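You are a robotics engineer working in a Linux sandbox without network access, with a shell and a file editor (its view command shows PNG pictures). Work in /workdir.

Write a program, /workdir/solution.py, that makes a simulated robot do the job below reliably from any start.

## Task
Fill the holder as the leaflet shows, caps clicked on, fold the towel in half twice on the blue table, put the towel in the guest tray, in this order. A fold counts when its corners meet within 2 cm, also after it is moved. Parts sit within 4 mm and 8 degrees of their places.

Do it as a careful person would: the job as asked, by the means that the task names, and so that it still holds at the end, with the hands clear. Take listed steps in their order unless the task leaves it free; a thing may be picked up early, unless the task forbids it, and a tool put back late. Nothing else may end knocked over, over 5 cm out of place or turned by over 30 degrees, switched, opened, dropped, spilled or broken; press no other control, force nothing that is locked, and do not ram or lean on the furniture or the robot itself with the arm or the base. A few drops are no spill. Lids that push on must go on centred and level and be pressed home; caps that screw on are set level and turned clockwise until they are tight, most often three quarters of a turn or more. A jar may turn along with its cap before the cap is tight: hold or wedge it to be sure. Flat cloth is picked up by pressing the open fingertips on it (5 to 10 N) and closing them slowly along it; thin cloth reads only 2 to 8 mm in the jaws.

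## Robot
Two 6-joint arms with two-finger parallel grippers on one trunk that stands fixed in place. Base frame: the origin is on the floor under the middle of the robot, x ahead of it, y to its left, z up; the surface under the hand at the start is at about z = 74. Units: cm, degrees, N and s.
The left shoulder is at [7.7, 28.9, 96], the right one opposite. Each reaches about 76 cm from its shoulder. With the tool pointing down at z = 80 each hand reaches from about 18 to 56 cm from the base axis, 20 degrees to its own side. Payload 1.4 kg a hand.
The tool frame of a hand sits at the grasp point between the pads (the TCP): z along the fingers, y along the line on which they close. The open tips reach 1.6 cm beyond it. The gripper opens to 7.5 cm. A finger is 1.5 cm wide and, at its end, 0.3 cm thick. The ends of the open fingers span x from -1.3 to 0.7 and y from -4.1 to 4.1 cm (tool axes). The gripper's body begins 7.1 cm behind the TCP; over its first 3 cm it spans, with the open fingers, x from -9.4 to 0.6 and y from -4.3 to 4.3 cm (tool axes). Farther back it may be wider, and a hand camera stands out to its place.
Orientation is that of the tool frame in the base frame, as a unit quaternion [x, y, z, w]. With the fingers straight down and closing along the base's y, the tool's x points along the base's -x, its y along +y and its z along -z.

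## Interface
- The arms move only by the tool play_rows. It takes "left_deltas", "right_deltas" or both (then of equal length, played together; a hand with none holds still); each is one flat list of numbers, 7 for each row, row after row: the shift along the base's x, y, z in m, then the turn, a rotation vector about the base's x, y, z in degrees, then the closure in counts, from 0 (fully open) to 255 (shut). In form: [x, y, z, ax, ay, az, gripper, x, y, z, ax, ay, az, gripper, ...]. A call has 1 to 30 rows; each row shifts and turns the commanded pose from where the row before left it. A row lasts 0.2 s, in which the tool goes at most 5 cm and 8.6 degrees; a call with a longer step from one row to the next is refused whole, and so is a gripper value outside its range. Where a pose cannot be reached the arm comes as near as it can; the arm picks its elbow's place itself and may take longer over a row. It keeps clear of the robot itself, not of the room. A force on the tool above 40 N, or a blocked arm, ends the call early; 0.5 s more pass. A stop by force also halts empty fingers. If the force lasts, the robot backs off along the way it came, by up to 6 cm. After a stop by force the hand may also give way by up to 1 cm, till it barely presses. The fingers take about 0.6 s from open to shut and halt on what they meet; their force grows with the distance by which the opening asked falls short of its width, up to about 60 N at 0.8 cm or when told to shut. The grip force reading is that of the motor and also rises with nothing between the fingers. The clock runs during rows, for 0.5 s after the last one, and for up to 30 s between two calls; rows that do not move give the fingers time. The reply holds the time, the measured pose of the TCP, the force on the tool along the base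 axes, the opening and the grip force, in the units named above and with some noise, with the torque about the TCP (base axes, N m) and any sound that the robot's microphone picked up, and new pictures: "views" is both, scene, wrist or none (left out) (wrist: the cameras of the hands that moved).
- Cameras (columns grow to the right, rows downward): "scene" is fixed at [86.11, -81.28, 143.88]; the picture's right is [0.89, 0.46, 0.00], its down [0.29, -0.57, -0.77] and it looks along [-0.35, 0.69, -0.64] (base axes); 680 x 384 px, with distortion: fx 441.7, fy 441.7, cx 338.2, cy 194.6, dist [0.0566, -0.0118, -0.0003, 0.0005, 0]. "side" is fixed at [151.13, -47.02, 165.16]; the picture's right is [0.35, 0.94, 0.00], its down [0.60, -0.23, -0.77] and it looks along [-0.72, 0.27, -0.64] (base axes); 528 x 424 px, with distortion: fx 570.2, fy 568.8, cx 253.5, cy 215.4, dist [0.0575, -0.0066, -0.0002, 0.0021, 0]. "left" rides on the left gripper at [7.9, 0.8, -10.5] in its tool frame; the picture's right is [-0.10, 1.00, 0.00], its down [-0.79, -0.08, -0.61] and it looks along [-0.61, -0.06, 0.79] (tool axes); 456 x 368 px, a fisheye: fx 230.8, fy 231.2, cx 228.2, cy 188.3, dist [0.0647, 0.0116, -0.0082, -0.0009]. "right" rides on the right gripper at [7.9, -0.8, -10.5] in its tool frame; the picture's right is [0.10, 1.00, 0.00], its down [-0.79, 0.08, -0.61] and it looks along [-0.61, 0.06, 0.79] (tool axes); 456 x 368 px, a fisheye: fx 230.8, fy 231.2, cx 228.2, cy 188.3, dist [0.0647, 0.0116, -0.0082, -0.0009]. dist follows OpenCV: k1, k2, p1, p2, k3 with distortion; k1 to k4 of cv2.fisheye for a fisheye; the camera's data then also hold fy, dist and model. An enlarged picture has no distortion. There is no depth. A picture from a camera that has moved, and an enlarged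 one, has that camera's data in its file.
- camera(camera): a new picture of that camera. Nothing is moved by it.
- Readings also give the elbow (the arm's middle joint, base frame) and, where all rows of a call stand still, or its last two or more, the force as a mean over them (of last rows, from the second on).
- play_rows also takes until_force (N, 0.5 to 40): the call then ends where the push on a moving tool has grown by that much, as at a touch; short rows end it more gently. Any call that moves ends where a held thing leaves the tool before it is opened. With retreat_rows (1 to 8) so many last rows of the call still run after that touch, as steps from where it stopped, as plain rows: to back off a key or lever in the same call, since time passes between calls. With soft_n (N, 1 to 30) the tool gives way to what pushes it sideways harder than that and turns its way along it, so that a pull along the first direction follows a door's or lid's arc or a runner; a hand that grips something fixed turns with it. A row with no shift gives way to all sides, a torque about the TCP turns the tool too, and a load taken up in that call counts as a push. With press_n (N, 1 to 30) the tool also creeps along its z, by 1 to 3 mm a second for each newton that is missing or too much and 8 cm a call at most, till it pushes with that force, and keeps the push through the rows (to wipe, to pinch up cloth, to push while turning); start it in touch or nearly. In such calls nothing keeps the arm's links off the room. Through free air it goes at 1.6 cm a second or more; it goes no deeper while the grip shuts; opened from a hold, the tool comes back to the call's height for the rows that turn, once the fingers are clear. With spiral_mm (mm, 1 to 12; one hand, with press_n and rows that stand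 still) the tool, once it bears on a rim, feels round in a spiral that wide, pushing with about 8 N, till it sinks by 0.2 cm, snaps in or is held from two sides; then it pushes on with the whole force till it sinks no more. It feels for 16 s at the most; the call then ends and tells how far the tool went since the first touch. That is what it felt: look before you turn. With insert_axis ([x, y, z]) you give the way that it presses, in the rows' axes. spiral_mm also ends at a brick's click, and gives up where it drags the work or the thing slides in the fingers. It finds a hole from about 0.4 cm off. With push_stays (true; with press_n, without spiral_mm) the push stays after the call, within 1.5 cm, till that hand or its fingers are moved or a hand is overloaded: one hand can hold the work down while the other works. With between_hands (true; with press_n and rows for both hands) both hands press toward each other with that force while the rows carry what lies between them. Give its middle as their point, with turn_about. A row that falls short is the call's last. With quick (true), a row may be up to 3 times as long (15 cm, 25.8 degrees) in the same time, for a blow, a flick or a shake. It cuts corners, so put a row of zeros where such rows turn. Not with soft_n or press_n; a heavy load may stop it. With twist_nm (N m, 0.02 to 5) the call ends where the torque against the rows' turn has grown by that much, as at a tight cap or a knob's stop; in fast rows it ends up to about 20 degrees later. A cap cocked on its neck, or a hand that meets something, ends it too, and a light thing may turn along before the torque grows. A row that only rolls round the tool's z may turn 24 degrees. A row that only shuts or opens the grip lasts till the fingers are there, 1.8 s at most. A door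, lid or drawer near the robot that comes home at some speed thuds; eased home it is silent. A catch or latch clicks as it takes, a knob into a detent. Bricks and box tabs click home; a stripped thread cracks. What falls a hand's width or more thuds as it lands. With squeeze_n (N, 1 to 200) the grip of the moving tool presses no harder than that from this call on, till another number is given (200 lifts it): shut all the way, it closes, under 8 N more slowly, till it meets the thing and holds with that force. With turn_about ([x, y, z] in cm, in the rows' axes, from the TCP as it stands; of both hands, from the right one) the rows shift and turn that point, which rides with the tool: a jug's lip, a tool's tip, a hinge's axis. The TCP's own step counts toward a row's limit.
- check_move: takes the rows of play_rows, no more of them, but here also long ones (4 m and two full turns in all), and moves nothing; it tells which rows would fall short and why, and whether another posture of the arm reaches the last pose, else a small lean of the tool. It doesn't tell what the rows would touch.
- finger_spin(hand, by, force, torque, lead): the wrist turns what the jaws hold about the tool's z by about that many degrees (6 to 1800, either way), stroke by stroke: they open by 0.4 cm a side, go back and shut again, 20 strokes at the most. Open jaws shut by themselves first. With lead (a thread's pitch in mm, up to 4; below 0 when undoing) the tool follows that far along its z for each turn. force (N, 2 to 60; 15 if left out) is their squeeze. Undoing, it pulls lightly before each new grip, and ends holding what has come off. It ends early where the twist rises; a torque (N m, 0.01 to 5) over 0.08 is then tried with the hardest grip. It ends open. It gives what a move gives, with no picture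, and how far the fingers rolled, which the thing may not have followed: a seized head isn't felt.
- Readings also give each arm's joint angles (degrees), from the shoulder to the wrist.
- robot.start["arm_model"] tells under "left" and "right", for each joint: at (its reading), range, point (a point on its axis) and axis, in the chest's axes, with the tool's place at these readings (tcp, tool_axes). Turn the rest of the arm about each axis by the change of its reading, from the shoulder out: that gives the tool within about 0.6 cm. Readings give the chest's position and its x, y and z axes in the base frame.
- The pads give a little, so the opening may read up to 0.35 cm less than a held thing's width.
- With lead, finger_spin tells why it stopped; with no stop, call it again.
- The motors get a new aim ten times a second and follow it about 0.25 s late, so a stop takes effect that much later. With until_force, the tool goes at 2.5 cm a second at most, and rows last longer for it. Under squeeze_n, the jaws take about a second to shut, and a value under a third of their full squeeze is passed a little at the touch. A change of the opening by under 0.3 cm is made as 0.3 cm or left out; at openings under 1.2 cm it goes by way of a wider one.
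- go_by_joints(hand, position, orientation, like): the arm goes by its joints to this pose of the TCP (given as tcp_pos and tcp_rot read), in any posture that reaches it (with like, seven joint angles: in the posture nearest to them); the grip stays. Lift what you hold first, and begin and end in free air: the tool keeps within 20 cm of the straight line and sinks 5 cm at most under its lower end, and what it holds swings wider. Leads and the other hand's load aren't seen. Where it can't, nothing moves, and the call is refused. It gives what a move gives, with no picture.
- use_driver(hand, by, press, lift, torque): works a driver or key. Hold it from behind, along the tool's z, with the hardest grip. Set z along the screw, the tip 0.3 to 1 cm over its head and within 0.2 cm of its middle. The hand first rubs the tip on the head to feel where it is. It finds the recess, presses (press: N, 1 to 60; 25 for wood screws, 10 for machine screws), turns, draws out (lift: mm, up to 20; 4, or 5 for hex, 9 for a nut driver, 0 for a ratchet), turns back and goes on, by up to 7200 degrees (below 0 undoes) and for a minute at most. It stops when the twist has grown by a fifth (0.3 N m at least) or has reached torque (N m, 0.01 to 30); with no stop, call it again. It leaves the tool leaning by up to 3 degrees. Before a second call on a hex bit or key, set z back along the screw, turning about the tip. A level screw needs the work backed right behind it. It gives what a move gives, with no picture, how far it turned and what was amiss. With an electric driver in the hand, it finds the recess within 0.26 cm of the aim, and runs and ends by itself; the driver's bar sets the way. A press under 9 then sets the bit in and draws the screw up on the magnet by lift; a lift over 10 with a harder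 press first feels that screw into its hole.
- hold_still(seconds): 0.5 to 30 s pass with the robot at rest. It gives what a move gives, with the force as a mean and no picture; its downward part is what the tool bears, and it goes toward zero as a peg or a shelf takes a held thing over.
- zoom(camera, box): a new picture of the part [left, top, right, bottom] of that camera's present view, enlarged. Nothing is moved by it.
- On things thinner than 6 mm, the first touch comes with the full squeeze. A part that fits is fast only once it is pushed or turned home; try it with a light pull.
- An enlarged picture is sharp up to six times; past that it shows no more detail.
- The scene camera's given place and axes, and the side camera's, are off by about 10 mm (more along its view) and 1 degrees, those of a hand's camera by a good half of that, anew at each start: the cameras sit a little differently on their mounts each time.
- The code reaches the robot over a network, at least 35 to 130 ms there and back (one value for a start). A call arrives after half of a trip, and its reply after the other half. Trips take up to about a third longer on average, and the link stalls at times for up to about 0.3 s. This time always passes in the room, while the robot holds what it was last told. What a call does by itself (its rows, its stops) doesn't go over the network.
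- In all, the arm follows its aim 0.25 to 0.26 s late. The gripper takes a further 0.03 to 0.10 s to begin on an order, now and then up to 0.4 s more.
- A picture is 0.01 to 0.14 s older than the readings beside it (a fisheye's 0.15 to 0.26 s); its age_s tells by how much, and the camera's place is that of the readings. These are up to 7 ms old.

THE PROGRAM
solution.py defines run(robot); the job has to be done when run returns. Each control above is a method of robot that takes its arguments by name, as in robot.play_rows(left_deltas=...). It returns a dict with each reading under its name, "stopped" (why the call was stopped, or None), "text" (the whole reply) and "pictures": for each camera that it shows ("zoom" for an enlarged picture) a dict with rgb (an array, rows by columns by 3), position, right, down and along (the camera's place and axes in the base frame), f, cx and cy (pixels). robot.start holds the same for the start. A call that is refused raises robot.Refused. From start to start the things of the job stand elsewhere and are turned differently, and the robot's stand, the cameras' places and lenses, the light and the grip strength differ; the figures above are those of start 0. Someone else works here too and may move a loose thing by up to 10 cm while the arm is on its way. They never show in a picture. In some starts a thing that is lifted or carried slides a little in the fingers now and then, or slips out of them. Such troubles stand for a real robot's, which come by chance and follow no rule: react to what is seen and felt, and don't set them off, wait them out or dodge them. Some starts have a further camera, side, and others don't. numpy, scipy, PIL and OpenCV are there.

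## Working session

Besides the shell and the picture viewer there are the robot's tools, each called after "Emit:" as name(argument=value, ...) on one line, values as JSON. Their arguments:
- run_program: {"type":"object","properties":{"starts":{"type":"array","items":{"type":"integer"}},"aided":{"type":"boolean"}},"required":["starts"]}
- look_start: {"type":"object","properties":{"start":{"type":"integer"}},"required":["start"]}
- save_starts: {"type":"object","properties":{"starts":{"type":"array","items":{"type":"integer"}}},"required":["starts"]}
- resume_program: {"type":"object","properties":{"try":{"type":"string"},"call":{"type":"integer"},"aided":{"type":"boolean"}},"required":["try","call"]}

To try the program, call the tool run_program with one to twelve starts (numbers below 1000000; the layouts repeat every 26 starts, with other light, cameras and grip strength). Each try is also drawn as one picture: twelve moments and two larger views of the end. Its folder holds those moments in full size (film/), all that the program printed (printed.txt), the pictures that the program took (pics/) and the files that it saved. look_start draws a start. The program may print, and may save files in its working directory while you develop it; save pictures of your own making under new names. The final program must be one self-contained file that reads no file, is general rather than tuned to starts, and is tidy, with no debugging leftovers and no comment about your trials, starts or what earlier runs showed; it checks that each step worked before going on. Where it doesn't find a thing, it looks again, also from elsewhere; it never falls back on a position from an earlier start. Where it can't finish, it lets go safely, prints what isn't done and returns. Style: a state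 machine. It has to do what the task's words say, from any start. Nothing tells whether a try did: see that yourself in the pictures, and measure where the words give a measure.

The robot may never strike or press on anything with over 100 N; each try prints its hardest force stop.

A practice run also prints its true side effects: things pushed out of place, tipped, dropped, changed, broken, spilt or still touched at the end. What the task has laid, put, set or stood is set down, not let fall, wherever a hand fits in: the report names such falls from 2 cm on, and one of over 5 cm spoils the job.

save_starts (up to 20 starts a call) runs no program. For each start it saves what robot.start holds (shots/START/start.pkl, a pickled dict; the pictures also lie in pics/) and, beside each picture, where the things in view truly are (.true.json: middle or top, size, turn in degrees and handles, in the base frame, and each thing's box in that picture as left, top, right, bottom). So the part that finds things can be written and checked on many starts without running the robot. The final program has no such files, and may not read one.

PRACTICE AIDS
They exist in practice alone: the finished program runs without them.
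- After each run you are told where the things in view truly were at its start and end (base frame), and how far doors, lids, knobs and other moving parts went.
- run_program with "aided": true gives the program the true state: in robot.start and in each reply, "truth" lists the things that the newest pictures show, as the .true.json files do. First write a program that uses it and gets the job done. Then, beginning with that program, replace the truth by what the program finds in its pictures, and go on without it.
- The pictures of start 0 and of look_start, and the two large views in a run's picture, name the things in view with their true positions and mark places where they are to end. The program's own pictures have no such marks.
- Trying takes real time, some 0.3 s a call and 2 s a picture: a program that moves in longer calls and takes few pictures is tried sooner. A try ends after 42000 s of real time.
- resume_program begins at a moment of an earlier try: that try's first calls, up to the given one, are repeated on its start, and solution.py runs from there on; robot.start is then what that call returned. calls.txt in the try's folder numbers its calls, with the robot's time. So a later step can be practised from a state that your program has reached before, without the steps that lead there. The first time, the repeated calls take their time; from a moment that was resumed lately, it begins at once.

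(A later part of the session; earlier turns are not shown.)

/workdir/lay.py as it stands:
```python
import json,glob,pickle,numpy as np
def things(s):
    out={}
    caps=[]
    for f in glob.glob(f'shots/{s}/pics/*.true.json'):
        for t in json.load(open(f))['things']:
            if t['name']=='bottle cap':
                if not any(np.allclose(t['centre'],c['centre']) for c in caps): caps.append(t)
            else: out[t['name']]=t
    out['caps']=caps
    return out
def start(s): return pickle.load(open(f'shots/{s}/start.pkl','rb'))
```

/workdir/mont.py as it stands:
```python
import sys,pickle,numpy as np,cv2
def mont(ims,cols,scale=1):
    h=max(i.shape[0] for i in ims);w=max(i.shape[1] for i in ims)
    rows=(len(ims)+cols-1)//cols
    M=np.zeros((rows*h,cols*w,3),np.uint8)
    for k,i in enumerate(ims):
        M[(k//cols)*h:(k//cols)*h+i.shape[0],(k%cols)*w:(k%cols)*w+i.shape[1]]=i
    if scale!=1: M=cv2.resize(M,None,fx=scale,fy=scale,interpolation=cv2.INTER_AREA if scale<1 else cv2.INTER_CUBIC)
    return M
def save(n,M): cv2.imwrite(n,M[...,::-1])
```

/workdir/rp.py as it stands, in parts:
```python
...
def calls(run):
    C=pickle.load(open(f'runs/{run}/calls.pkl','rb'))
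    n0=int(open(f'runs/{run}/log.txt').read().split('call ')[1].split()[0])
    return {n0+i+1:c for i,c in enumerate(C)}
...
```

```bash
cd /workdir && cat src/f_holder.py src/c_calibration.py
```

```text
# ---------------------------------------------------------------------------------------------
# Looking round, and carrying bottles and caps
# ---------------------------------------------------------------------------------------------

# The fingers' slant against a thing's own axis, and their tilt in the room that the table allows.
SLANTS = (-135, -90, -46, -40, -32, -22, -12, 0, 10, 20, 30, 38, 45, 50, 52.5, 54.5, 60, 65, 90, 135)
TILT_RANGE = (-46, 65)
SWIVELS = np.arange(-105, 106, 15)
CAMERA_ON_TOOL = np.array([7.9, 0, -10.5])
FREE_SIGHT = np.array([-0.26, 0, 0.965])
CAP_SEAT = 6.2
# Where the load is first set on a rim, along and across the hand's heading: a soft wrist slides it ahead.
STARTS = ((-0.22, 0, 0), (-0.22, 0.3, 0), (-0.22, -0.3, 0))


def in_sight(poses, target):
    """Whether the hand's camera sees the target past the robot's body."""
    return body_gap(np.linspace(place(poses @ shift(CAMERA_ON_TOOL)), target, 16, axis=-2)).min(-1) > 0.5


def viewpoints(arm, target, distances=(22, 28, 35)):
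    """Free poses, with their joint angles, from which the hand's camera sees the target past the fingers."""
    swivel, tilt, roll, distance = grid([-70, -35, 0, 35, 70], [-30, -15, 0, 20, 40], [-45, 0, 45], distances).T
    poses = tool_pose(target, arm.heading_to(target) + swivel, tilt, roll)
    poses = poses @ shift(-CAMERA_ON_TOOL - np.outer(distance, FREE_SIGHT))
    angles, slack = arm.reach(poses)
    poses, angles = poses[slack > 4], angles[slack > 4]
    free = (arm.room(angles) > 1.5) & in_sight(poses, target)
    return poses[free], angles[free]


def look_at(arm, target, distances=(22, 28, 35), novelty=1.0, steep=0.0):
    """Looks at a point from a posture that is near at hand yet unlike the earlier ones."""
    poses, angles = viewpoints(arm, target, distances)
    earlier = np.array([shot[1] for shot in arm.calibration.shots[arm.hand]])
    news = norm((angles[:, None] - earlier) * (1.5, 1.5, 1.5, 1, 1, 0.6)).min(1)
    slant = np.degrees(np.arccos(unit(place(poses @ shift(CAMERA_ON_TOOL)) - target)[:, 2]))
    for index in np.argsort(0.3 * norm(angles - arm.angles) - novelty * np.minimum(news, 70) + steep * slant)[:3]:
        try:
            arm.route(angles[index])
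        except Trouble:
            continue
        arm.travel(poses[index], FULL_OPENING if arm.load is None else None)
        return arm.look()
    return None


def grasp_on(kind, slant):
    """The tool's pose in a thing's axes: a bottle is held by its far end, a cap with the very tips."""
    flip = 180.0 * (abs(slant) > 90)
    slant = wrap(slant - flip)
    sine, cosine = np.sin(np.radians(slant)), np.cos(np.radians(slant))
    if kind == CAP:
        height, back = 0.4 + 0.65 * abs(sine) + 1.6 * cosine, 0.9 * sine
    else:
        height, back = np.where(abs(slant) > 47, 4.9, 4.3), 0.55 * sine
    middle = middle_of(kind)
    return shift(middle) @ turn(1, flip) @ tool_pose(np.stack([-back, 0 * back, height], -1) - middle, 0, slant)


def stances(arm, foot, attitude, heading=None):
    """Headings and attitudes under which a thing can be gripped; a thing yet to be laid points away."""
    around = arm.heading_to(foot) + SWIVELS
    if attitude != 90:
        return grid(np.r_[around, 0, 90 * arm.linkage.side], [attitude])
    if heading is None:
        return np.r_[grid(around[abs(SWIVELS) < 80], [90]), grid(around[abs(SWIVELS) > 100], [-90])]
    return np.array([[heading, 90], [heading + 180, -90]])


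def grasp_options(arms, kind, foot, margin, skip, attitude=0, heading=None):
    """For each hand and slant, the cheapest stance in which the hand can come down on a thing here."""
    options = {}
    for arm in arms:
        choices = np.array([(slant, *stance) for slant in SLANTS for stance in stances(arm, foot, attitude, heading)
                            if TILT_RANGE[0] <= wrap(slant - stance[1]) <= TILT_RANGE[1]])
        slant, headings, attitudes = choices.T
        poses = resting(kind, foot, headings, attitudes) @ grasp_on(kind, slant)
        rise = CEILING + 1.5 - foot[2] if foot[2] < CEILING - 3 else 4.5
        angles, slack = arm.reach(raised(poses, np.linspace(0, 1, 5)[:, None] * rise))
        slack = np.minimum(slack[:3].min(0), slack.min(0) + 1.2)
        usable = np.flatnonzero(slack > 0.6)
        if not len(usable):
            continue
        opening = width_of(kind) + margin
        centres, radii = arm.balls(angles[:, usable], opening, loaded=False)
        things = np.minimum(arm.scene.gap(centres, skip), centres[..., 2] - TABLE_Z + 0.2 + 9 * (radii < 1.3)) - radii
        things = things.min((0, 2))
        body, least = (arm.body_room(angles[:, usable], opening, guard).min(0) for guard in (0.9, 0.2))
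        towel = (arm.scene.heap_gap(centres[0]) - radii).min(-1)
        costs = (1.5 / np.clip(things, 0.1, 2.5) + 0.5 / np.clip(body, 0.1, 2) + 12 * np.clip(0.1 - body, 0, 1)
                 + 0.8 * np.clip(1 - towel, 0, 4)
                 + 6 / np.clip(slack[usable], 1, 12) + abs(wrap(slant - attitudes)[usable] - 5) / 25
                 + abs(wrap(headings[usable] - arm.heading_to(foot))) / 90
                 + 6 * ~in_sight(raised(poses[usable], 2.0), foot + UP))
        for index in np.argsort(-costs):
            if things[index] > 0.3 and least[index] > 0.1:
                options[arm, slant[usable[index]]] = (costs[index], choices[usable[index], 1:])
    return options


class Carry:
    """One way to take a thing from where it rests to a target: hand, slant and both stances."""

    def __init__(self, thing, key, pick, target, put, final):
        self.thing, (self.arm, self.slant), self.target, self.final = thing, key, target, final
        self.cost, self.pick, self.put = pick[0] + put[0], pick[1], put[1]
        self.setbacks, self.snaps = 0, self.arm.link.snaps

    @property
    def snapped(self):
        return self.thing.kind == CAP and self.final and self.arm.link.snaps > self.snaps


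def pick_options(arms, thing):
    scene = arms[0].scene
    return grasp_options(arms, thing.kind, scene.foot(thing), 2.4, [thing], thing.attitude, scene.heading(thing))


def cheapest_carry(thing, picks, target, puts, final=False):
    carries = [Carry(thing, key, picks[key], target, puts[key], final) for key in picks if key in puts]
    return min(carries, key=lambda way: way.cost, default=None)


def relay(arms, thing, picks, puts=None, attitude=0):
    """A carry to a free place on the table; with `puts`, one from which another grasp reaches the goal."""
    scene = arms[0].scene
    spots = grid(np.arange(24, 66, 3), np.arange(-30, 60, 3), [TABLE_Z])
    room = np.minimum(scene.gap(spots + UP, [thing]), scene.heap_gap(spots + UP)) - 2.5 * (attitude == 90)
    free = (room > 3.5) & (scene.inset(spots) > 5)
    awkward = -2 * np.minimum(room, 7)
    for options in (picks, puts) if puts else (picks,):
        usual = [abs(norm(spots[:, :2] - arm.linkage.base[:2]) - (34 if attitude else 42 + 0.3 * slant))
                 for arm, slant in options if attitude or abs(slant) < 90]
        awkward = awkward + np.maximum(np.min(usual or [0], 0), 6)
    best, tried = None, []
    for target in spots[free][np.argsort(awkward[free])]:
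        if all(norm(target - other) > 4 for other in tried):
            tried.append(target)
            there = grasp_options(arms, thing.kind, target, 2.4, [thing], attitude)
            way = cheapest_carry(thing, picks, target, there)
            onward = cheapest_carry(thing, there, None, puts) if puts else way
            if way and onward and (best is None or way.cost + onward.cost < best.cost):
                way.cost += onward.cost
                best = way
        if len(tried) >= (8 if best else 30):
            break
    return best


def plan_carry(arms, thing, target, bottle):
    """The best next carry of a thing toward its target: straight there, or by way of the table."""
    picks, puts = pick_options(arms, thing), grasp_options(arms, thing.kind, target, 1.0, [thing, bottle])
    if not picks or not puts:
        return None
    way = cheapest_carry(thing, picks, target, puts, True)
    if way is None or way.cost > 14:
        other = relay(arms, thing, picks, puts)
        way = other if way is None or (other and other.cost < way.cost - 2) else way
    if way is None and thing.attitude:
        way = relay(arms, thing, picks) or relay(arms, thing, picks, None, 90)
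    return way


def pick_up(way):
    """Comes down on a thing, looking on the way, grips it and lifts it."""
    arm, thing, scene = way.arm, way.thing, way.arm.scene
    opening, planned = width_of(thing.kind) + 2.4, scene.foot(thing)
    lay, attitude = scene.heading(thing), thing.attitude
    nominal = grasp_on(thing.kind, way.slant)

    def grasp():
        turned = wrap(scene.heading(thing) - lay) * (attitude == 90)
        moved = norm(scene.foot(thing) - planned) > 1.5 or abs(turned) > 20 or thing.attitude != attitude
        if moved or thing not in scene.things:
            raise Trouble(f'the {NAMES[thing.kind]} is not as it was seen before')
        return resting(thing.kind, scene.foot(thing), way.pick[0] + turned, way.pick[1]) @ nominal

    arm.other.park()
    views = [] if in_sight(raised(grasp(), 2.0), planned + UP) else [look_at(arm, planned, novelty=0)]
    arm.travel(arm.lifted(grasp(), opening), opening)
    views.append(arm.look())
    arm.approach(raised(grasp(), 3.5 if attitude == 90 else 2.0))
    views.append(arm.look())
    if not any(view and scene.shows(view, thing) for view in views):
        scene.lose(thing, planned)
    arm.approach(grasp(), 1.0)
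    arm.look()
    if norm(arm.miss(grasp())) > 0.25:
        arm.line(grasp())
    arm.grip(0, squeeze_n=45 if thing.kind == CAP else 30)
    if abs(arm.gap - width_of(thing.kind) + 0.15) > 0.5:
        gap = arm.gap
        arm.grip(opening)
        scene.lose(thing, planned)
        raise Trouble(f'the fingers closed to {gap} cm on the {NAMES[thing.kind]}')
    error = difference(np.eye(4), inverse(arm.pose) @ grasp())
    arm.load, arm.grasp = thing, twist(error * (1, 0, 1, 0, 1, 0)) @ inverse(nominal)
    scene.things.remove(thing)
    arm.rise()
    check_load(arm)


def check_load(arm):
    """Looks whether the held thing is still there and whether it has slid down between the fingers."""
    kind, view = arm.load.kind, arm.look()
    if arm.gap < width_of(kind) - 0.9:
        raise Trouble(f'the {NAMES[kind]} has left the fingers')
    held = arm.pose @ arm.grasp
    freedom = np.c_[[-UP, 0.02 * arm.pose[:3, 1]], np.zeros((2, 3))]
    fits = [fit_outline(view, shape_of(kind), raised(held, -slide), freedom, 0.5) for slide in (0, 0.6, 1.2)]
    pose, quality, spread = max(fits, key=lambda fit: np.linalg.eigvalsh(fit[2])[0])
    slide = held[2, 3] - pose[2, 3]
    plain_to_see = unit(view.eye - place(held))[2] < 0.9 and quality > 0.25 and np.linalg.eigvalsh(spread)[0] > 3
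    if plain_to_see and 0.25 < abs(slide) < 1.5:
        arm.grasp = inverse(arm.pose) @ raised(held, -slide)


def let_go(arm, margin=1.0):
    arm.grip(width_of(arm.load.kind) + margin)
    arm.load = None


def load_foot(arm):
    return place(arm.pose @ arm.grasp)


def bring(way, target):
    """Carries the load over a target, which may change with each look. Gives the pose at an offset from it."""
    arm, planned = way.arm, target()

    def over(offset):
        if norm(target() - planned) > 2:
            raise Trouble('the holder has been moved')
        return resting(arm.load.kind, target() + offset, *way.put) @ inverse(arm.grasp)

    arm.travel(arm.lifted(over(3.5 * UP), arm.gap))
    check_load(arm)
    return over


def set_down(way):
    arm, kind = way.arm, way.thing.kind
    over = bring(way, lambda: way.target)
    arm.approach(over(1.5 * UP))
    arm.line(over(-0.3 * UP), 0.5)
    middle = carry(arm.pose @ arm.grasp, middle_of(kind))
    thing = arm.scene.add(kind, middle, 1.3, 1.0, *way.put)
    thing.failures, thing.votes = way.thing.failures, 1
    let_go(arm, 2.4)
    arm.rise()
    arm.look()


def feel_round(way, pose_at, rim):
    """Bears lightly on the rim and feels round in a growing spiral. Tells whether the load has sunk in."""
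    arm, heights = way.arm, []
    arm.line(pose_at(0 * UP), 0.4)
    for stroke in range(7):
        heights.append(load_foot(arm)[2] - rim)
        if way.snapped or heights[-1] < np.clip(max(heights) - 0.45, -0.65 + 0.1 * (stroke > 0), -0.38):
            return True
        turns = stroke + np.arange(1, 7) / 6
        spiral = level(180 - 270 * turns) * (1, 1.5, 0) * (0.3 + 0.12 * turns[:, None])
        if stroke < 6:
            arm.pass_by([pose_at(offset) for offset in carry(turn(2, way.put[0]), spiral)])
    return False


def fit_in(way, target, depth):
    """Lowers the load into (or over) an opening of this depth. Gives the pose in which it would be home."""
    arm, over = way.arm, bring(way, target)
    for start in carry(turn(2, way.put[0]), STARTS) + depth * UP:
        arm.approach(over(start + 1.5 * UP))
        arm.look()
        arm.approach(over(start + 0.6 * UP), 0.7)
        sunk = feel_round(way, lambda offset: over(start + offset - 1.1 * UP), target()[2] + depth)
        arm.scene.renew_holder(sigma=0.15)
        if sunk:
            arm.line(over((depth - 1) * UP), 0.5)
            return over(0 * UP)
        arm.line(arm.lifted(over(start + 3 * UP), arm.gap))
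        check_load(arm)
    raise Trouble(f'the {NAMES[arm.load.kind]} does not go into its place')


def seat_bottle(way):
    arm, scene, kind = way.arm, way.arm.scene, way.thing.kind
    arm.line(raised(fit_in(way, lambda: scene.hole(kind), HOLDER_TOP - SEAT_Z), -0.1), 0.5)
    scene.add(kind, scene.hole(kind), 2.0, 0.15).seated = True
    let_go(arm)
    arm.rise()
    arm.look()


def press_cap(way, bottle):
    """Sets the cap over the neck and bears down on it, harder and harder, till it snaps."""
    arm, scene = way.arm, way.arm.scene
    fit_in(way, lambda: scene.foot(bottle) + CAP_SEAT * UP, 1.0)
    touching, foot, force = arm.read_pose, load_foot(arm), 0
    while force < 34 and not way.snapped and norm(load_foot(arm) - foot) < 0.5 + 0.065 * force:
        harder = force + (10 if force == 0 else 5)
        arm.push(touching, foot, (force, harder))
        force = harder
    if force:
        arm.push(touching, foot, (force, 0))
    scene.renew_holder()
    if not way.snapped:
        raise Trouble(f'the cap does not snap onto the {NAMES[bottle.kind]}')
    bottle.capped = True
    let_go(arm)
    arm.rise()
    arm.look()


# ---------------------------------------------------------------------------------------------
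# Calibration: the errors of arms and cameras and the places of things, fitted to all pictures
# ---------------------------------------------------------------------------------------------

FINGERTIPS = np.array([[0.35, -4.04, 1.65], [0.35, 4.04, 1.65]])


class Calibration:
    """A bundle adjustment over the unknowns of each arm, each fixed camera and each landmark."""

    JOINTS, SAG, BASE, MOUNT, DRIFT = slice(0, 6), slice(6, 8), slice(8, 14), slice(14, 20), slice(20, 26)
    ARM_SIGMA = ([1.5, 1.5, 1.5, 3.5, 3.5, 3.5] + [0.04, 0.3] + [1.2, 1.2, 1.2, 0.6, 0.6, 0.01]
                 + [0.5, 0.5, 1.2] + [0.6] * 3 + [0.05] * 3 + [0.15] * 3)
    ARM_MEAN = [0] * 6 + [0.06, 0.35] + [0, 0, 0, 0, -0.5, 0] + [0] * 12
    SAG_OF_JOINT = np.array([[0, 1, 1, 0, 0, 0], [0, 0, 0, 1, 1, 0]], float)

    def __init__(self):
        self.values, self.means, self.sigmas = np.zeros(0), np.zeros(0), np.zeros(0)
        self.covariance = np.zeros((0, 0))
        self.linkages = {hand: Linkage(hand) for hand in HANDS}
        self.blocks = {hand: self.add_unknowns(self.ARM_MEAN, self.ARM_SIGMA) for hand in HANDS}
        self.shots = {}
        self.bearings = []
        self.lights = {hand: [] for hand in HANDS}
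        self.mounts, self.tips = {}, {}

    def add_unknowns(self, means, sigmas):
        old = len(self.values)
        self.values, self.means = np.r_[self.values, means], np.r_[self.means, means]
        self.sigmas = np.r_[self.sigmas, sigmas]
        covariance = np.diag(self.sigmas ** 2)
        covariance[:old, :old] = self.covariance
        self.covariance = covariance
        return np.arange(old, len(self.values))

    def add_landmark(self, x, y, yaw=0.0, sigma=30.0, yaw_sigma=30.0):
        return self.add_unknowns([x, y, yaw], [sigma, sigma, yaw_sigma])

    def landmark(self, mark, z=TABLE_Z):
        return flat_pose(*self.values[mark], z)

    def add_shot(self, camera, view, angles=None):
        """Notes a picture; sightings that follow belong to it."""
        if camera not in self.blocks:
            self.blocks[camera] = self.add_unknowns([0] * 6, [1.0, 1.0, 1.5, 1.0, 1.0, 1.0])
        if camera in HANDS:
            linkage = self.linkages[camera]
            shot = (inverse(linkage.tool(angles)) @ view.given, angles, linkage.torques(angles))
            self.values[self.blocks[camera][self.DRIFT]] = 0
        else:
            shot = (view.given,)
        self.shots.setdefault(camera, []).append(shot)
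        view.camera, view.shot = camera, len(self.shots[camera]) - 1
        self.aim(view)

    def aim(self, view):
        view.pose = self.cameras(view.camera)[0][view.shot]

    def add_fingertips(self, view, tool):
        """The open fingertips show where the camera truly sits on the hand."""
        lights = self.lights[view.camera]
        if len(lights) < 12:
            lights.append(view.image.max(-1) / view.blue[2])
            guesses = view.project(carry(view.pose @ inverse(view.given) @ tool, FINGERTIPS))
            pixels = [fingertip(lights, guess) for guess in guesses]
            if len(lights) > 2 and all(pixel is not None for pixel in pixels):
                self.mounts[view.camera], self.tips[view.camera] = inverse(tool) @ view.given, view.bearing(pixels)

    def add_bearing(self, view, mark, offset, point, spread):
        """Notes that a point of a landmark was seen toward this point, as sharply as the spread says."""
        pixel = view.project(point)
        bearing = view.bearing(pixel)
        per_pixel = np.linalg.pinv((view.bearing(pixel + np.eye(2) * 0.5) - bearing).T * 2)
        noise = np.linalg.inv(spread + 1e-3 * np.eye(2)) * 1.5 + np.eye(2) * (0.25 ** 2 + (0.03 * view.scale(point)) ** 2)
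        weight = np.linalg.inv(np.linalg.cholesky(noise)) @ per_pixel @ (np.eye(3) - np.outer(bearing, bearing))
        self.bearings.append((view.camera, view.shot, mark, np.asarray(offset, float), weight))

    def base_error(self, hand):
        base = shift(self.linkages[hand].base)
        return base @ twist(self.values[self.blocks[hand][self.BASE]]) @ inverse(base)

    def joint_errors(self, hand, torques):
        values = self.values[self.blocks[hand]]
        return values[self.JOINTS] + values[self.SAG] @ self.SAG_OF_JOINT * torques

    def true_links(self, hand, angles):
        linkage = self.linkages[hand]
        return self.base_error(hand) @ linkage.links(angles + self.joint_errors(hand, linkage.torques(angles)))

    def angles_for(self, hand, pose):
        """The joint readings at which the tool truly has this pose, and the slack that they leave."""
        linkage = self.linkages[hand]
        true, stretch = linkage.solve(inverse(self.base_error(hand)) @ pose)
        angles = true - self.joint_errors(hand, linkage.torques(true))
        return angles, np.minimum(np.minimum(linkage.slack(angles), linkage.slack(true) + 2), 3 * stretch)

    def cameras(self, camera):
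        """Poses of all shots of a camera, and their motion (shift, spin) for each of its unknowns."""
        values = self.values[self.blocks[camera]]
        columns = [np.array(column) for column in zip(*self.shots[camera])]

        def hinges(axes, points):
            return np.radians(np.concatenate([np.cross(points, axes), axes + 0 * points], -1))

        def free(poses):
            axes = np.swapaxes(poses[..., :3, :3], -1, -2)
            return np.concatenate([np.concatenate([axes, 0 * axes], -1), hinges(axes, place(poses)[..., None, :])], -2)

        if camera not in HANDS:
            poses = columns[0] @ twist(values)
            return poses, free(poses)
        mounts, angles, torques = columns
        linkage = self.linkages[camera]
        links = self.base_error(camera) @ linkage.links(angles + self.joint_errors(camera, torques))
        poses = links[:, 6] @ mounts @ twist(values[self.MOUNT])
        poses[-1] = poses[-1] @ twist(values[self.DRIFT])
        joints = hinges(linkage.joint_axes(links), place(links)[:, :6])
        base = np.broadcast_to(free(shift(linkage.base + values[self.BASE][:3])), joints.shape)
        newest = (np.arange(len(poses)) == len(poses) - 1)[:, None, None]
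        sag = self.SAG_OF_JOINT @ (joints * torques[..., None])
        return poses, np.concatenate([joints, sag, base, free(poses), free(poses) * newest], 1)

    def sight_lines(self, camera, shots, marks, offsets):
        """Points as seen from the camera (base axes), their slopes for all unknowns, and its poses."""
        poses, motions = (array[shots] for array in self.cameras(camera))
        x, y, yaw = self.values[marks].T
        arms = (turn(2, yaw)[:, :3, :3] @ offsets[..., None])[..., 0]
        points = arms + np.c_[x, y, 0 * x]
        slopes, rows = np.zeros((len(points), 3, len(self.values))), np.arange(len(points))
        moved = motions[..., :3] + np.cross(motions[..., 3:], points[:, None])
        slopes[:, :, self.blocks[camera]] = -np.swapaxes(moved, 1, 2)
        slopes[rows, 0, marks[:, 0]] = slopes[rows, 1, marks[:, 1]] = 1
        slopes[rows, :, marks[:, 2]] = np.radians(np.cross(UP, arms))
        return points - place(poses), slopes, poses

    def doubt(self, view, mark, offset):
        """Covariance of a landmark's point across the line of sight of this picture."""
        lines, slopes, _ = self.sight_lines(view.camera, [view.shot], mark[None], np.array([offset], float))
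        across = np.eye(3) - np.outer(unit(lines[0]), unit(lines[0]))
        return across @ slopes[0] @ self.covariance @ slopes[0].T @ across

    def tip_misses(self, hand, mount):
        local = carry(inverse(self.mounts[hand] @ twist(mount)), FINGERTIPS)
        return (unit(local) - self.tips[hand]).ravel() / 0.002

    def solve(self, rounds=2):
        for remaining in range(rounds, 0, -1):
            normal, pull = np.diag(self.sigmas ** -2), (self.means - self.values) / self.sigmas ** 2
            for camera in self.shots:
                seen = [bearing[1:] for bearing in self.bearings if bearing[0] == camera]
                if not seen:
                    continue
                shots, marks, offsets, weights = (np.array(column) for column in zip(*seen))
                lines, slopes, poses = self.sight_lines(camera, shots, marks, offsets)
                weights = weights @ np.swapaxes(poses[:, :3, :3], 1, 2) / norm(lines)[:, None, None]
                misses = (weights @ lines[..., None])[..., 0]
                trust = (1 + (norm(misses) / (2.5 * 3 ** max(remaining - 2, 0))) ** 2) ** -0.5
                slopes = (weights @ slopes * trust[:, None, None]).reshape(-1, len(self.values))
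                normal += slopes.T @ slopes
                pull -= slopes.T @ (misses * trust[:, None]).ravel()
            for hand in self.mounts:
                block = self.blocks[hand][self.MOUNT]
                misses = self.tip_misses(hand, self.values[block])
                slopes = np.array([self.tip_misses(hand, self.values[block] + nudge) - misses
                                   for nudge in np.eye(6) * 1e-3]).T / 1e-3
                normal[np.ix_(block, block)] += slopes.T @ slopes
                pull[block] -= slopes.T @ misses
            self.covariance = np.linalg.inv(normal)
            self.values = self.values + self.covariance @ pull
```

```bash
cd /workdir && python map.py >/dev/null 2>&1; ls -la v/ | tail -5; cat map.py | head -40; cat vw.py; ls runs | tail -30
```

```text
-rw-r--r--  1 agent agent  230197 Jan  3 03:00 a.png
-rw-r--r--  1 agent agent 2464264 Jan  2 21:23 b.png
-rw-r--r--  1 agent agent 3537925 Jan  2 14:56 scene0.png
-rw-r--r--  1 agent agent 3658652 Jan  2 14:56 scene1.png
-rw-r--r--  1 agent agent 3174028 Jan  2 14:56 scene2.png
from lay import *
from base import *
from mont import *
N=['mini shampoo bottle','mini hair oil bottle','mini body wash bottle','mini lotion bottle','talc shaker']
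COL=[(0,160,60),(255,140,0),(40,100,255),(255,100,170),(150,60,220)]
ims=[]
for s in range(26):
    T=things(s); k=2.2; im=np.full((220,330,3),40,np.uint8)
    P=lambda p:(int(165-p[1]*k),int(210-p[0]*k))
    def rect(c,sz,yaw,col,f=False):
        pts=np.array([P(np.array(c[:2])+rz(yaw)[:2,:2]@[a*sz[0]/2,b*sz[1]/2]) for a,b in((1,1),(1,-1),(-1,-1),(-1,1))])
        cv2.fillPoly(im,[pts],col) if f else cv2.polylines(im,[pts],True,col)
    t=T['blue table']; rect(t['top'],t['size'],t['yaw'],(60,80,110),True)
    h=T.get('bottle holder') or dict(centre=[*T['blue table']['top'][:2],75],size=[28.6,6],yaw=T['blue table']['yaw']); rect(h['centre'],h['size'],h['yaw'],(230,230,230),True)
    t=T['tray']; rect(t['top'],[20,27],t['yaw'],(150,90,50),True)
    cv2.fillPoly(im,[np.array([P(c) for c in T['towel']['corners']])],(220,190,40))
    [cv2.circle(im,P(T[n]['centre']),4,c,-1) for n,c in zip(N,COL) if n in T]
    for c in T['caps']: cv2.circle(im,P(c['centre']),3,(255,255,255),-1)
    for i,c in enumerate(COL): cv2.circle(im,P(np.array(h['centre'])+(i-2)*5.6*rz(h['yaw'])[:,0]),4,c,1)
    for y in(30,-30):
        cv2.circle(im,P([6,y]),3,(255,0,0),-1); cv2.circle(im,P([6,y]),int(67*k),(120,120,120),1); cv2.circle(im,P([6,y]),int(48*k),(90,90,90),1)
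    rect([3,0],[20,90],0,(0,0,0))
    cv2.putText(im,str(s),(3,16),0,.6,(255,255,0),2); ims.append(im)
save('v/a.png',mont(ims,5))
import sys,glob
from mont import *
cols=int(sys.argv[1]); sc=float(sys.argv[2]); f=[x for a in sys.argv[3:] for x in sorted(glob.glob(a))]
ims=[]
for x in f:
    i=cv2.imread(x)[...,::-1].copy(); cv2.putText(i,x.split('/')[-1][:-4],(3,16),0,.55,(255,255,0),2); ims.append(i)
save('v/a.png',mont(ims,cols,sc)); print(len(f))
018_start22
018_start23
019_start20
020_start23
021_start12
022_start19
023_start0
023_start11
023_start16
023_start18
023_start24
023_start25
023_start29
023_start38
023_start4
023_start45
023_start7
023_start8
024_start4
025_start18
026_start29
027_start29
028_start29
029_start29
030_start29
031_start29
032_start29
033_start29
034_start29
035_start29
```

View /workdir/v/a.png

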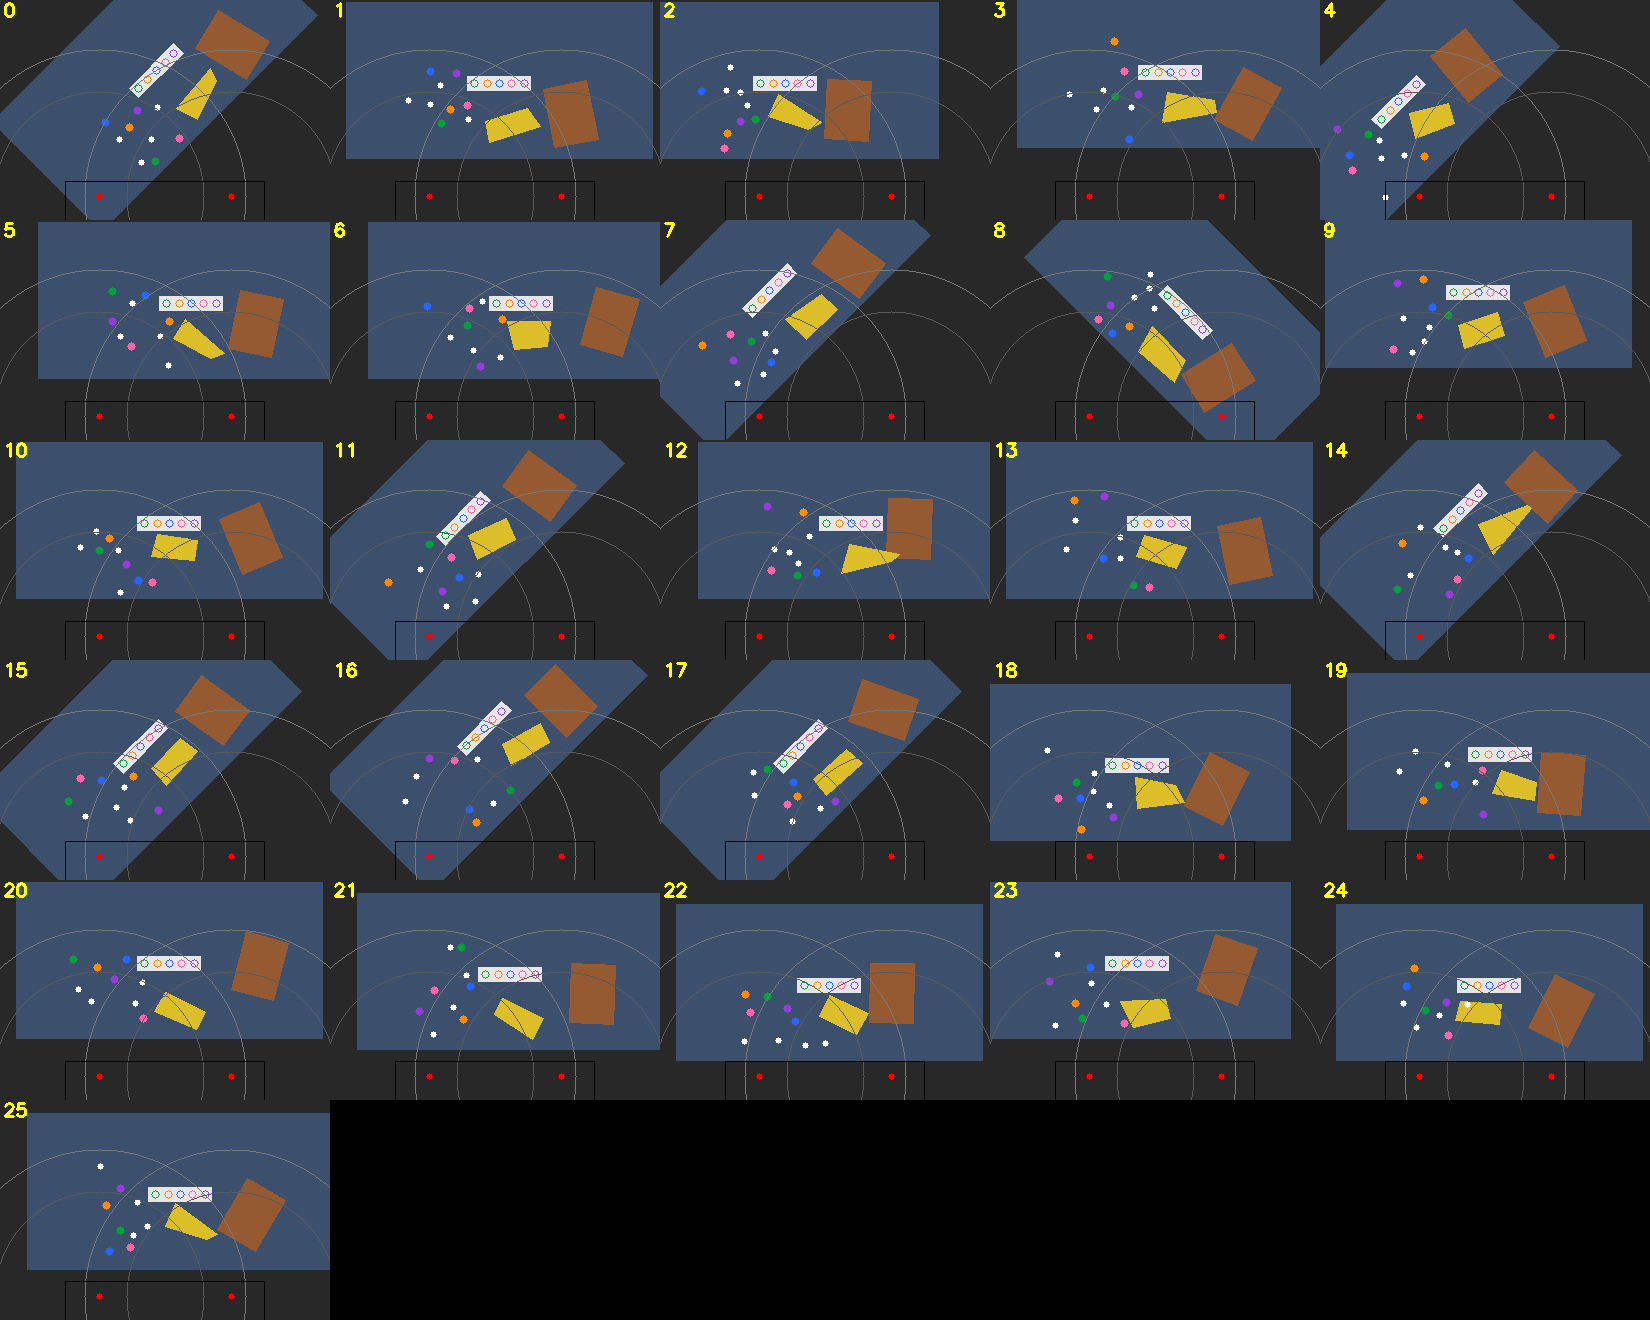

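```bash
cd /workdir && ls runs/02[6-9]*/o*.png runs/03*/o*.png | xargs -n 12 | sed 's#runs/##g; s#_start29##g'; python vw.py 6 0.55 'runs/02[789]_start29/o*.png' 'runs/030_start29/o*.png'
```

```text
028/o00_hang_si.png 028/o01_laid_si.png 028/o02_hang_si.png 028/o03_laid_si.png 029/o00_hang_si.png 029/o01_taut_si.png 029/o02_down_si.png 029/o03_free_si.png 030/o00_hang_si.png 030/o01_half_si.png 030/o02_near_si.png 030/o03_down_si.png
030/o04_free_si.png 031/o00_up_si.png 032/o00_up_si.png 033/o00_up_si.png 034/o00_up_si.png 035/o00_in_si.png 035/o01_up_si.png
13
```

View /workdir/v/a.png

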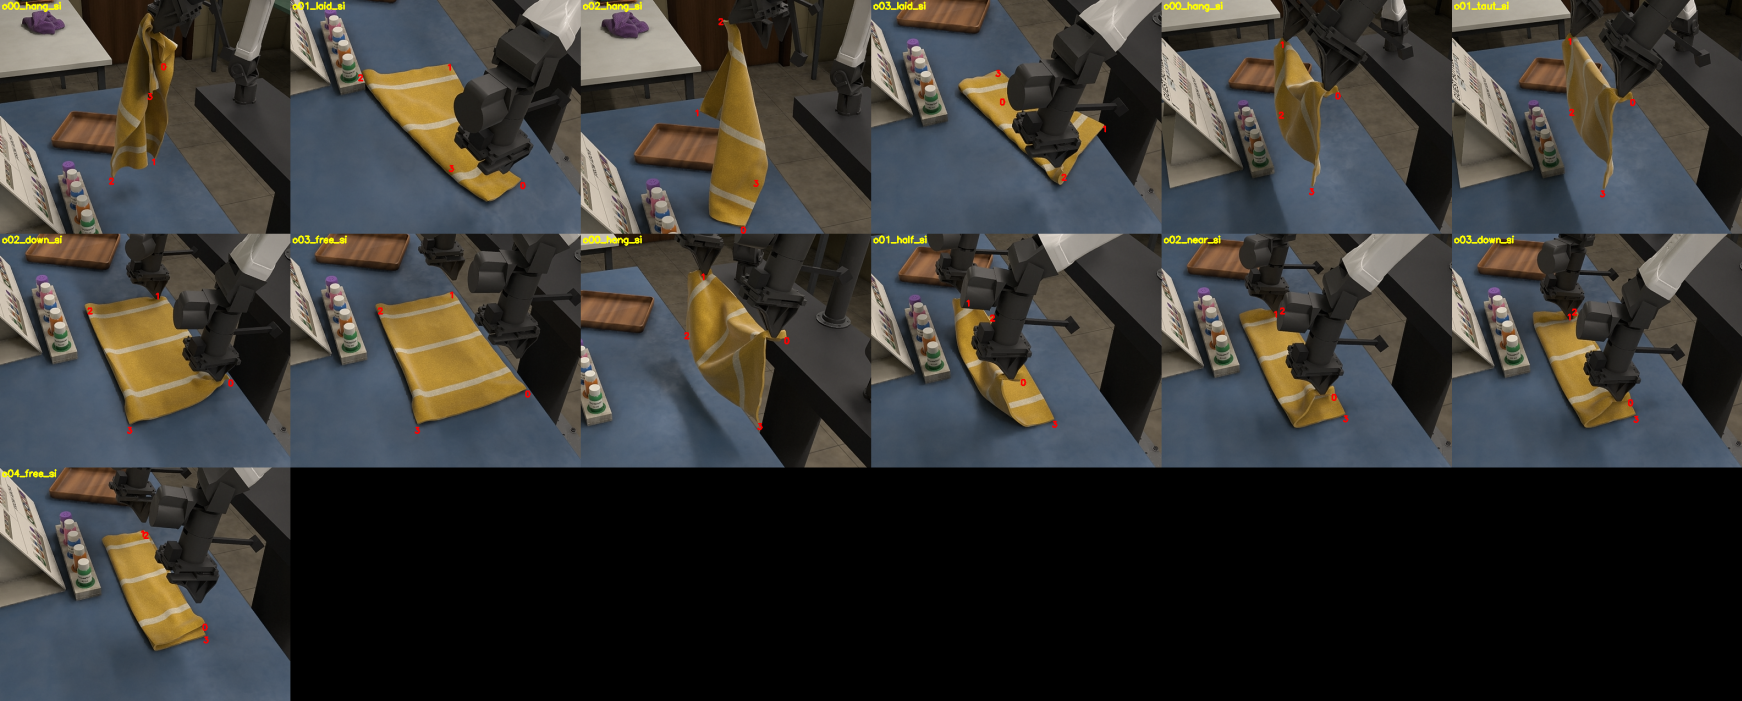

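```bash
cd /workdir && grep "#" runs/028_start29/log.txt | cut -c1-260; grep "#" runs/029_start29/log.txt | cut -c1-260; ./lg 030 230; python - <<'E'
import pickle,json
C=pickle.load(open('/workdir/runs/030_start29/calls.pkl','rb'))
for c in C[::-1]:
    t=[t for t in c[2].get('truth') or [] if 'towel' in t['name']]
    if t: print(t[0]); break
E
```

```text
  # a area 301 [[43.2, -5.2, 74.3], [42.9, -18.6, 74.3], [44.2, -28.0, 74.3], [49.9, -3.6, 74.3]] open 0.27 top 81.2 d [13.4, 9.5, 25.1, 6.9, 22.8, 16.6]
  # hang [[41.8, -4.3, 110.2], [41.2, -11.3, 82.9], [53.0, -9.3, 80.8], [45.7, -1.6, 105.5]] open 0.11 top 119.6 d [28.2, 12.2, 26.9, 6.7, 31.9, 25.0]
  # laid [[37.2, 41.2, 74.7], [36.6, 5.2, 74.3], [59.0, 2.4, 74.8], [48.3, 33.2, 74.3]] open 0.63 top 76.8 d [36.0, 22.6, 32.6, 13.7, 44.5, 30.3]
  # b area 656 [[37.2, 41.2, 74.7], [36.6, 5.2, 74.3], [59.0, 2.4, 74.8], [48.3, 33.2, 74.3]] open 0.63 top 76.8 d [36.0, 22.6, 32.6, 13.7, 44.5, 30.3]
  # hang [[44.7, -3.8, 74.6], [50.2, -19.2, 97.1], [45.0, -17.1, 116.4], [37.2, -16.2, 77.9]] open 0.15 top 116.8 d [27.8, 20.1, 39.3, 14.9, 43.9, 23.4]
  # laid [[44.4, 3.9, 74.3], [25.2, 20.4, 74.5], [42.0, 32.3, 77.9], [42.0, -6.1, 75.5]] open 0.59 top 77.9 d [25.3, 20.9, 38.5, 10.4, 28.7, 31.4]
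  # c area 612 [[44.4, 3.9, 74.3], [25.2, 20.4, 74.5], [42.0, 32.3, 77.9], [42.0, -6.1, 75.5]] open 0.59 top 77.9 d [25.3, 20.9, 38.5, 10.4, 28.7, 31.4]
  # b area 658 [[37.2, 41.2, 74.7], [36.6, 5.2, 74.3], [59.0, 2.4, 74.8], [48.3, 33.2, 74.3]] open 0.63 top 76.8 d [36.0, 22.6, 32.6, 13.7, 44.5, 30.3]
  # hang [[49.5, 24.0, 107.1], [51.3, -8.5, 103.4], [53.0, -7.3, 82.8], [56.5, 29.9, 90.3]] open 0.24 top 109.8 d [32.8, 20.7, 38.1, 19.1, 39.8, 40.9]
  #  [[49.5, 24.1, 106.9], [51.3, -9.0, 103.4], [52.8, -7.5, 82.8], [56.5, 29.7, 90.1]] open 0.24 top 109.6 d [33.3, 20.7, 38.1, 19.0, 39.9, 41.3]
  #  [[49.5, 24.9, 106.8], [51.4, -9.7, 103.2], [52.7, -7.5, 82.7], [56.4, 30.2, 89.8]] open 0.22 top 109.4 d [34.8, 20.7, 38.5, 19.1, 40.5, 42.4]
  #  [[49.5, 25.4, 106.8], [51.4, -10.0, 103.4], [52.4, -7.6, 82.9], [56.4, 30.2, 89.7]] open 0.19 top 109.4 d [35.6, 20.7, 38.6, 19.1, 40.8, 42.8]
  #  [[49.4, 25.6, 106.8], [51.5, -10.1, 103.4], [52.5, -7.6, 83.0], [56.4, 30.0, 89.6]] open 0.18 top 109.5 d [35.9, 20.6, 38.4, 19.1, 41.0, 42.7]
  #  [[49.3, 25.7, 106.7], [51.6, -10.2, 103.6], [52.6, -7.9, 83.3], [56.3, 29.8, 89.4]] open 0.17 top 109.4 d [36.1, 20.5, 38.4, 19.1, 41.1, 42.7]
  # taut [[49.3, 25.7, 106.7], [51.6, -10.2, 103.6], [52.8, -7.9, 83.3], [56.3, 29.7, 89.4]] open 0.17 top 109.4 d [36.1, 20.5, 38.3, 19.1, 41.1, 42.6]
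  # down [[29.8, 25.3, 75.7], [31.7, -10.6, 74.6], [51.2, -10.4, 74.3], [54.2, 29.0, 74.3]] open 0.86 top 76.5 d [36.0, 19.5, 39.5, 24.7, 41.6, 45.5]
  # free [[29.1, 27.5, 74.6], [30.0, -11.4, 74.4], [50.9, -10.7, 74.3], [54.4, 28.7, 74.3]] open 0.9 top 76.2 d [38.9, 20.9, 39.6, 25.3, 44.0, 46.9]
  # c area 920 [[29.1, 27.5, 74.6], [30.0, -11.4, 74.4], [50.9, -10.7, 74.3], [54.4, 28.7, 74.3]] open 0.9 top 76.2 d [38.9, 20.9, 39.6, 25.3, 44.0, 46.9]
308 t519 pinch>line 4  r [31.76 -8.64 76.17] F[ 0.  -0.4  0.7] gap 3.51/0.0 
309 t520 pinch>grip 3 P6 r [31.79 -8.63 75.99] F[-0.7 -0.3  4.3] gap 3.51/0.1 
310 t523 pinch 8 P6 r [32.01 -8.21 75.96] F[-1.2 -0.1  6.3] gap 0.39/41.0 
311 t524 pinch 2  r [32.01 -8.21 75.96] F[0.3 0.4 6. ] gap 0.39/40.6 
held True
314 t530 pinch>line 3  l [31.29 25.21 75.93] F[-0.6 -0.1  1.8] gap 3.51/0.0 
315 t531 pinch>grip 3 P6 l [31.3  25.18 75.81] F[-0.6  0.7  5. ] gap 3.51/0.1 
316 t534 pinch 8 P6 l [31.37 24.62 75.81] F[ 0.  -1.5  6.8] gap 0.42/60.0 
317 t536 pinch 2  l [31.37 24.61 75.8 ] F[-0.8 -1.5  6.6] gap 0.42/60.0 
held True
== held call 317 real 288
318 t539 both>glide 16  l [ 29.64  21.22 102.2 ] F[ 1.9 -0.1 -0.6] gap 0.39/60.5 r [ 30.12  -8.88 101.77] F[ 0.4  1.6 -0.2] gap 0.39/40.4 
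  # hang [[27.2, 21.9, 99.9], [29.7, -11.0, 99.0], [32.5, -12.8, 81.2], [32.3, 26.2, 82.7]] open 0.32 top 102.2 d [33.0, 18.1, 39.0, 18.4, 39.8, 40.7]
321 t543 both>glide 13  l [49.79 21.55 85.89] F[-3.1  0.2  0.9] gap 0.39/60.0 r [49.86 -9.02 85.09] F[-1.3 -0.3  0.1] gap 0.39/40.6 
  # half [[47.2, 21.7, 83.6], [49.3, -10.9, 82.4], [42.0, -13.0, 74.6], [41.8, 26.7, 74.6]] open 0.51 top 86.0 d [32.7, 10.9, 39.7, 11.6, 36.2, 39.1]
323 t544 both>glide 5  l [44.84 21.51 78.5 ] F[1.  0.2 0.5] gap 0.39/60.3 r [44.98 -9.29 77.75] F[ 0.9 -0.2  0. ] gap 0.39/40.6 
  # near [[42.3, 21.9, 76.2], [44.4, -11.5, 75.1], [42.0, -13.0, 74.6], [41.8, 26.7, 74.6]] open 0.51 top 78.5 d [33.5, 2.9, 39.7, 5.1, 34.9, 38.3]
327 t547 both>glide 6  l [43.55 22.2  76.37] F[-1.2 -0.2  3.6] gap 0.39/59.6 r [44.31 -7.97 76.46] F[-0.5 -0.1  6.1] gap 0.39/41.2 
  # down [[41.1, 22.6, 74.8], [43.8, -10.5, 74.8], [41.6, -12.7, 74.5], [41.8, 26.7, 74.5]] open 0.51 top 76.5 d [33.2, 3.1, 39.4, 4.2, 35.3, 37.3]
329 t549 opn 5  l [43.66 22.51 76.34] F[-0.5  0.2  3.4] gap 3.51/0.1 r [44.51 -7.96 76.74] F[-0.2 -0.9  0.9] gap 3.51/0.1 
  # free [[40.8, 24.0, 75.6], [42.1, -13.1, 75.0], [41.2, -12.9, 74.4], [41.6, 26.3, 74.5]] open 0.52 top 75.8 d [37.1, 1.1, 39.2, 2.7, 36.9, 39.4]
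  # c area 526 [[40.8, 24.0, 75.6], [42.1, -13.1, 75.0], [41.2, -12.9, 74.4], [41.6, 26.3, 74.5]] open 0.52 top 75.8 d [37.1, 1.1, 39.2, 2.7, 36.9, 39.4]
== fold1 call 340 real 386
{'name': 'towel', 'centre': [47.8, 6.5, 74.6], 'corners': [[41.6, 26.3, 74.5], [41.2, -12.9, 74.4], [54.1, -13.1, 74.3], [53.1, 26.7, 74.5]], 'top_z': 75.8, 'own_corners': [[40.8, 24.0, 75.6], [42.1, -13.1, 75.0], [41.2, -12.9, 74.4], [41.6, 26.3, 74.5]], 'lies_open': 0.52}
```

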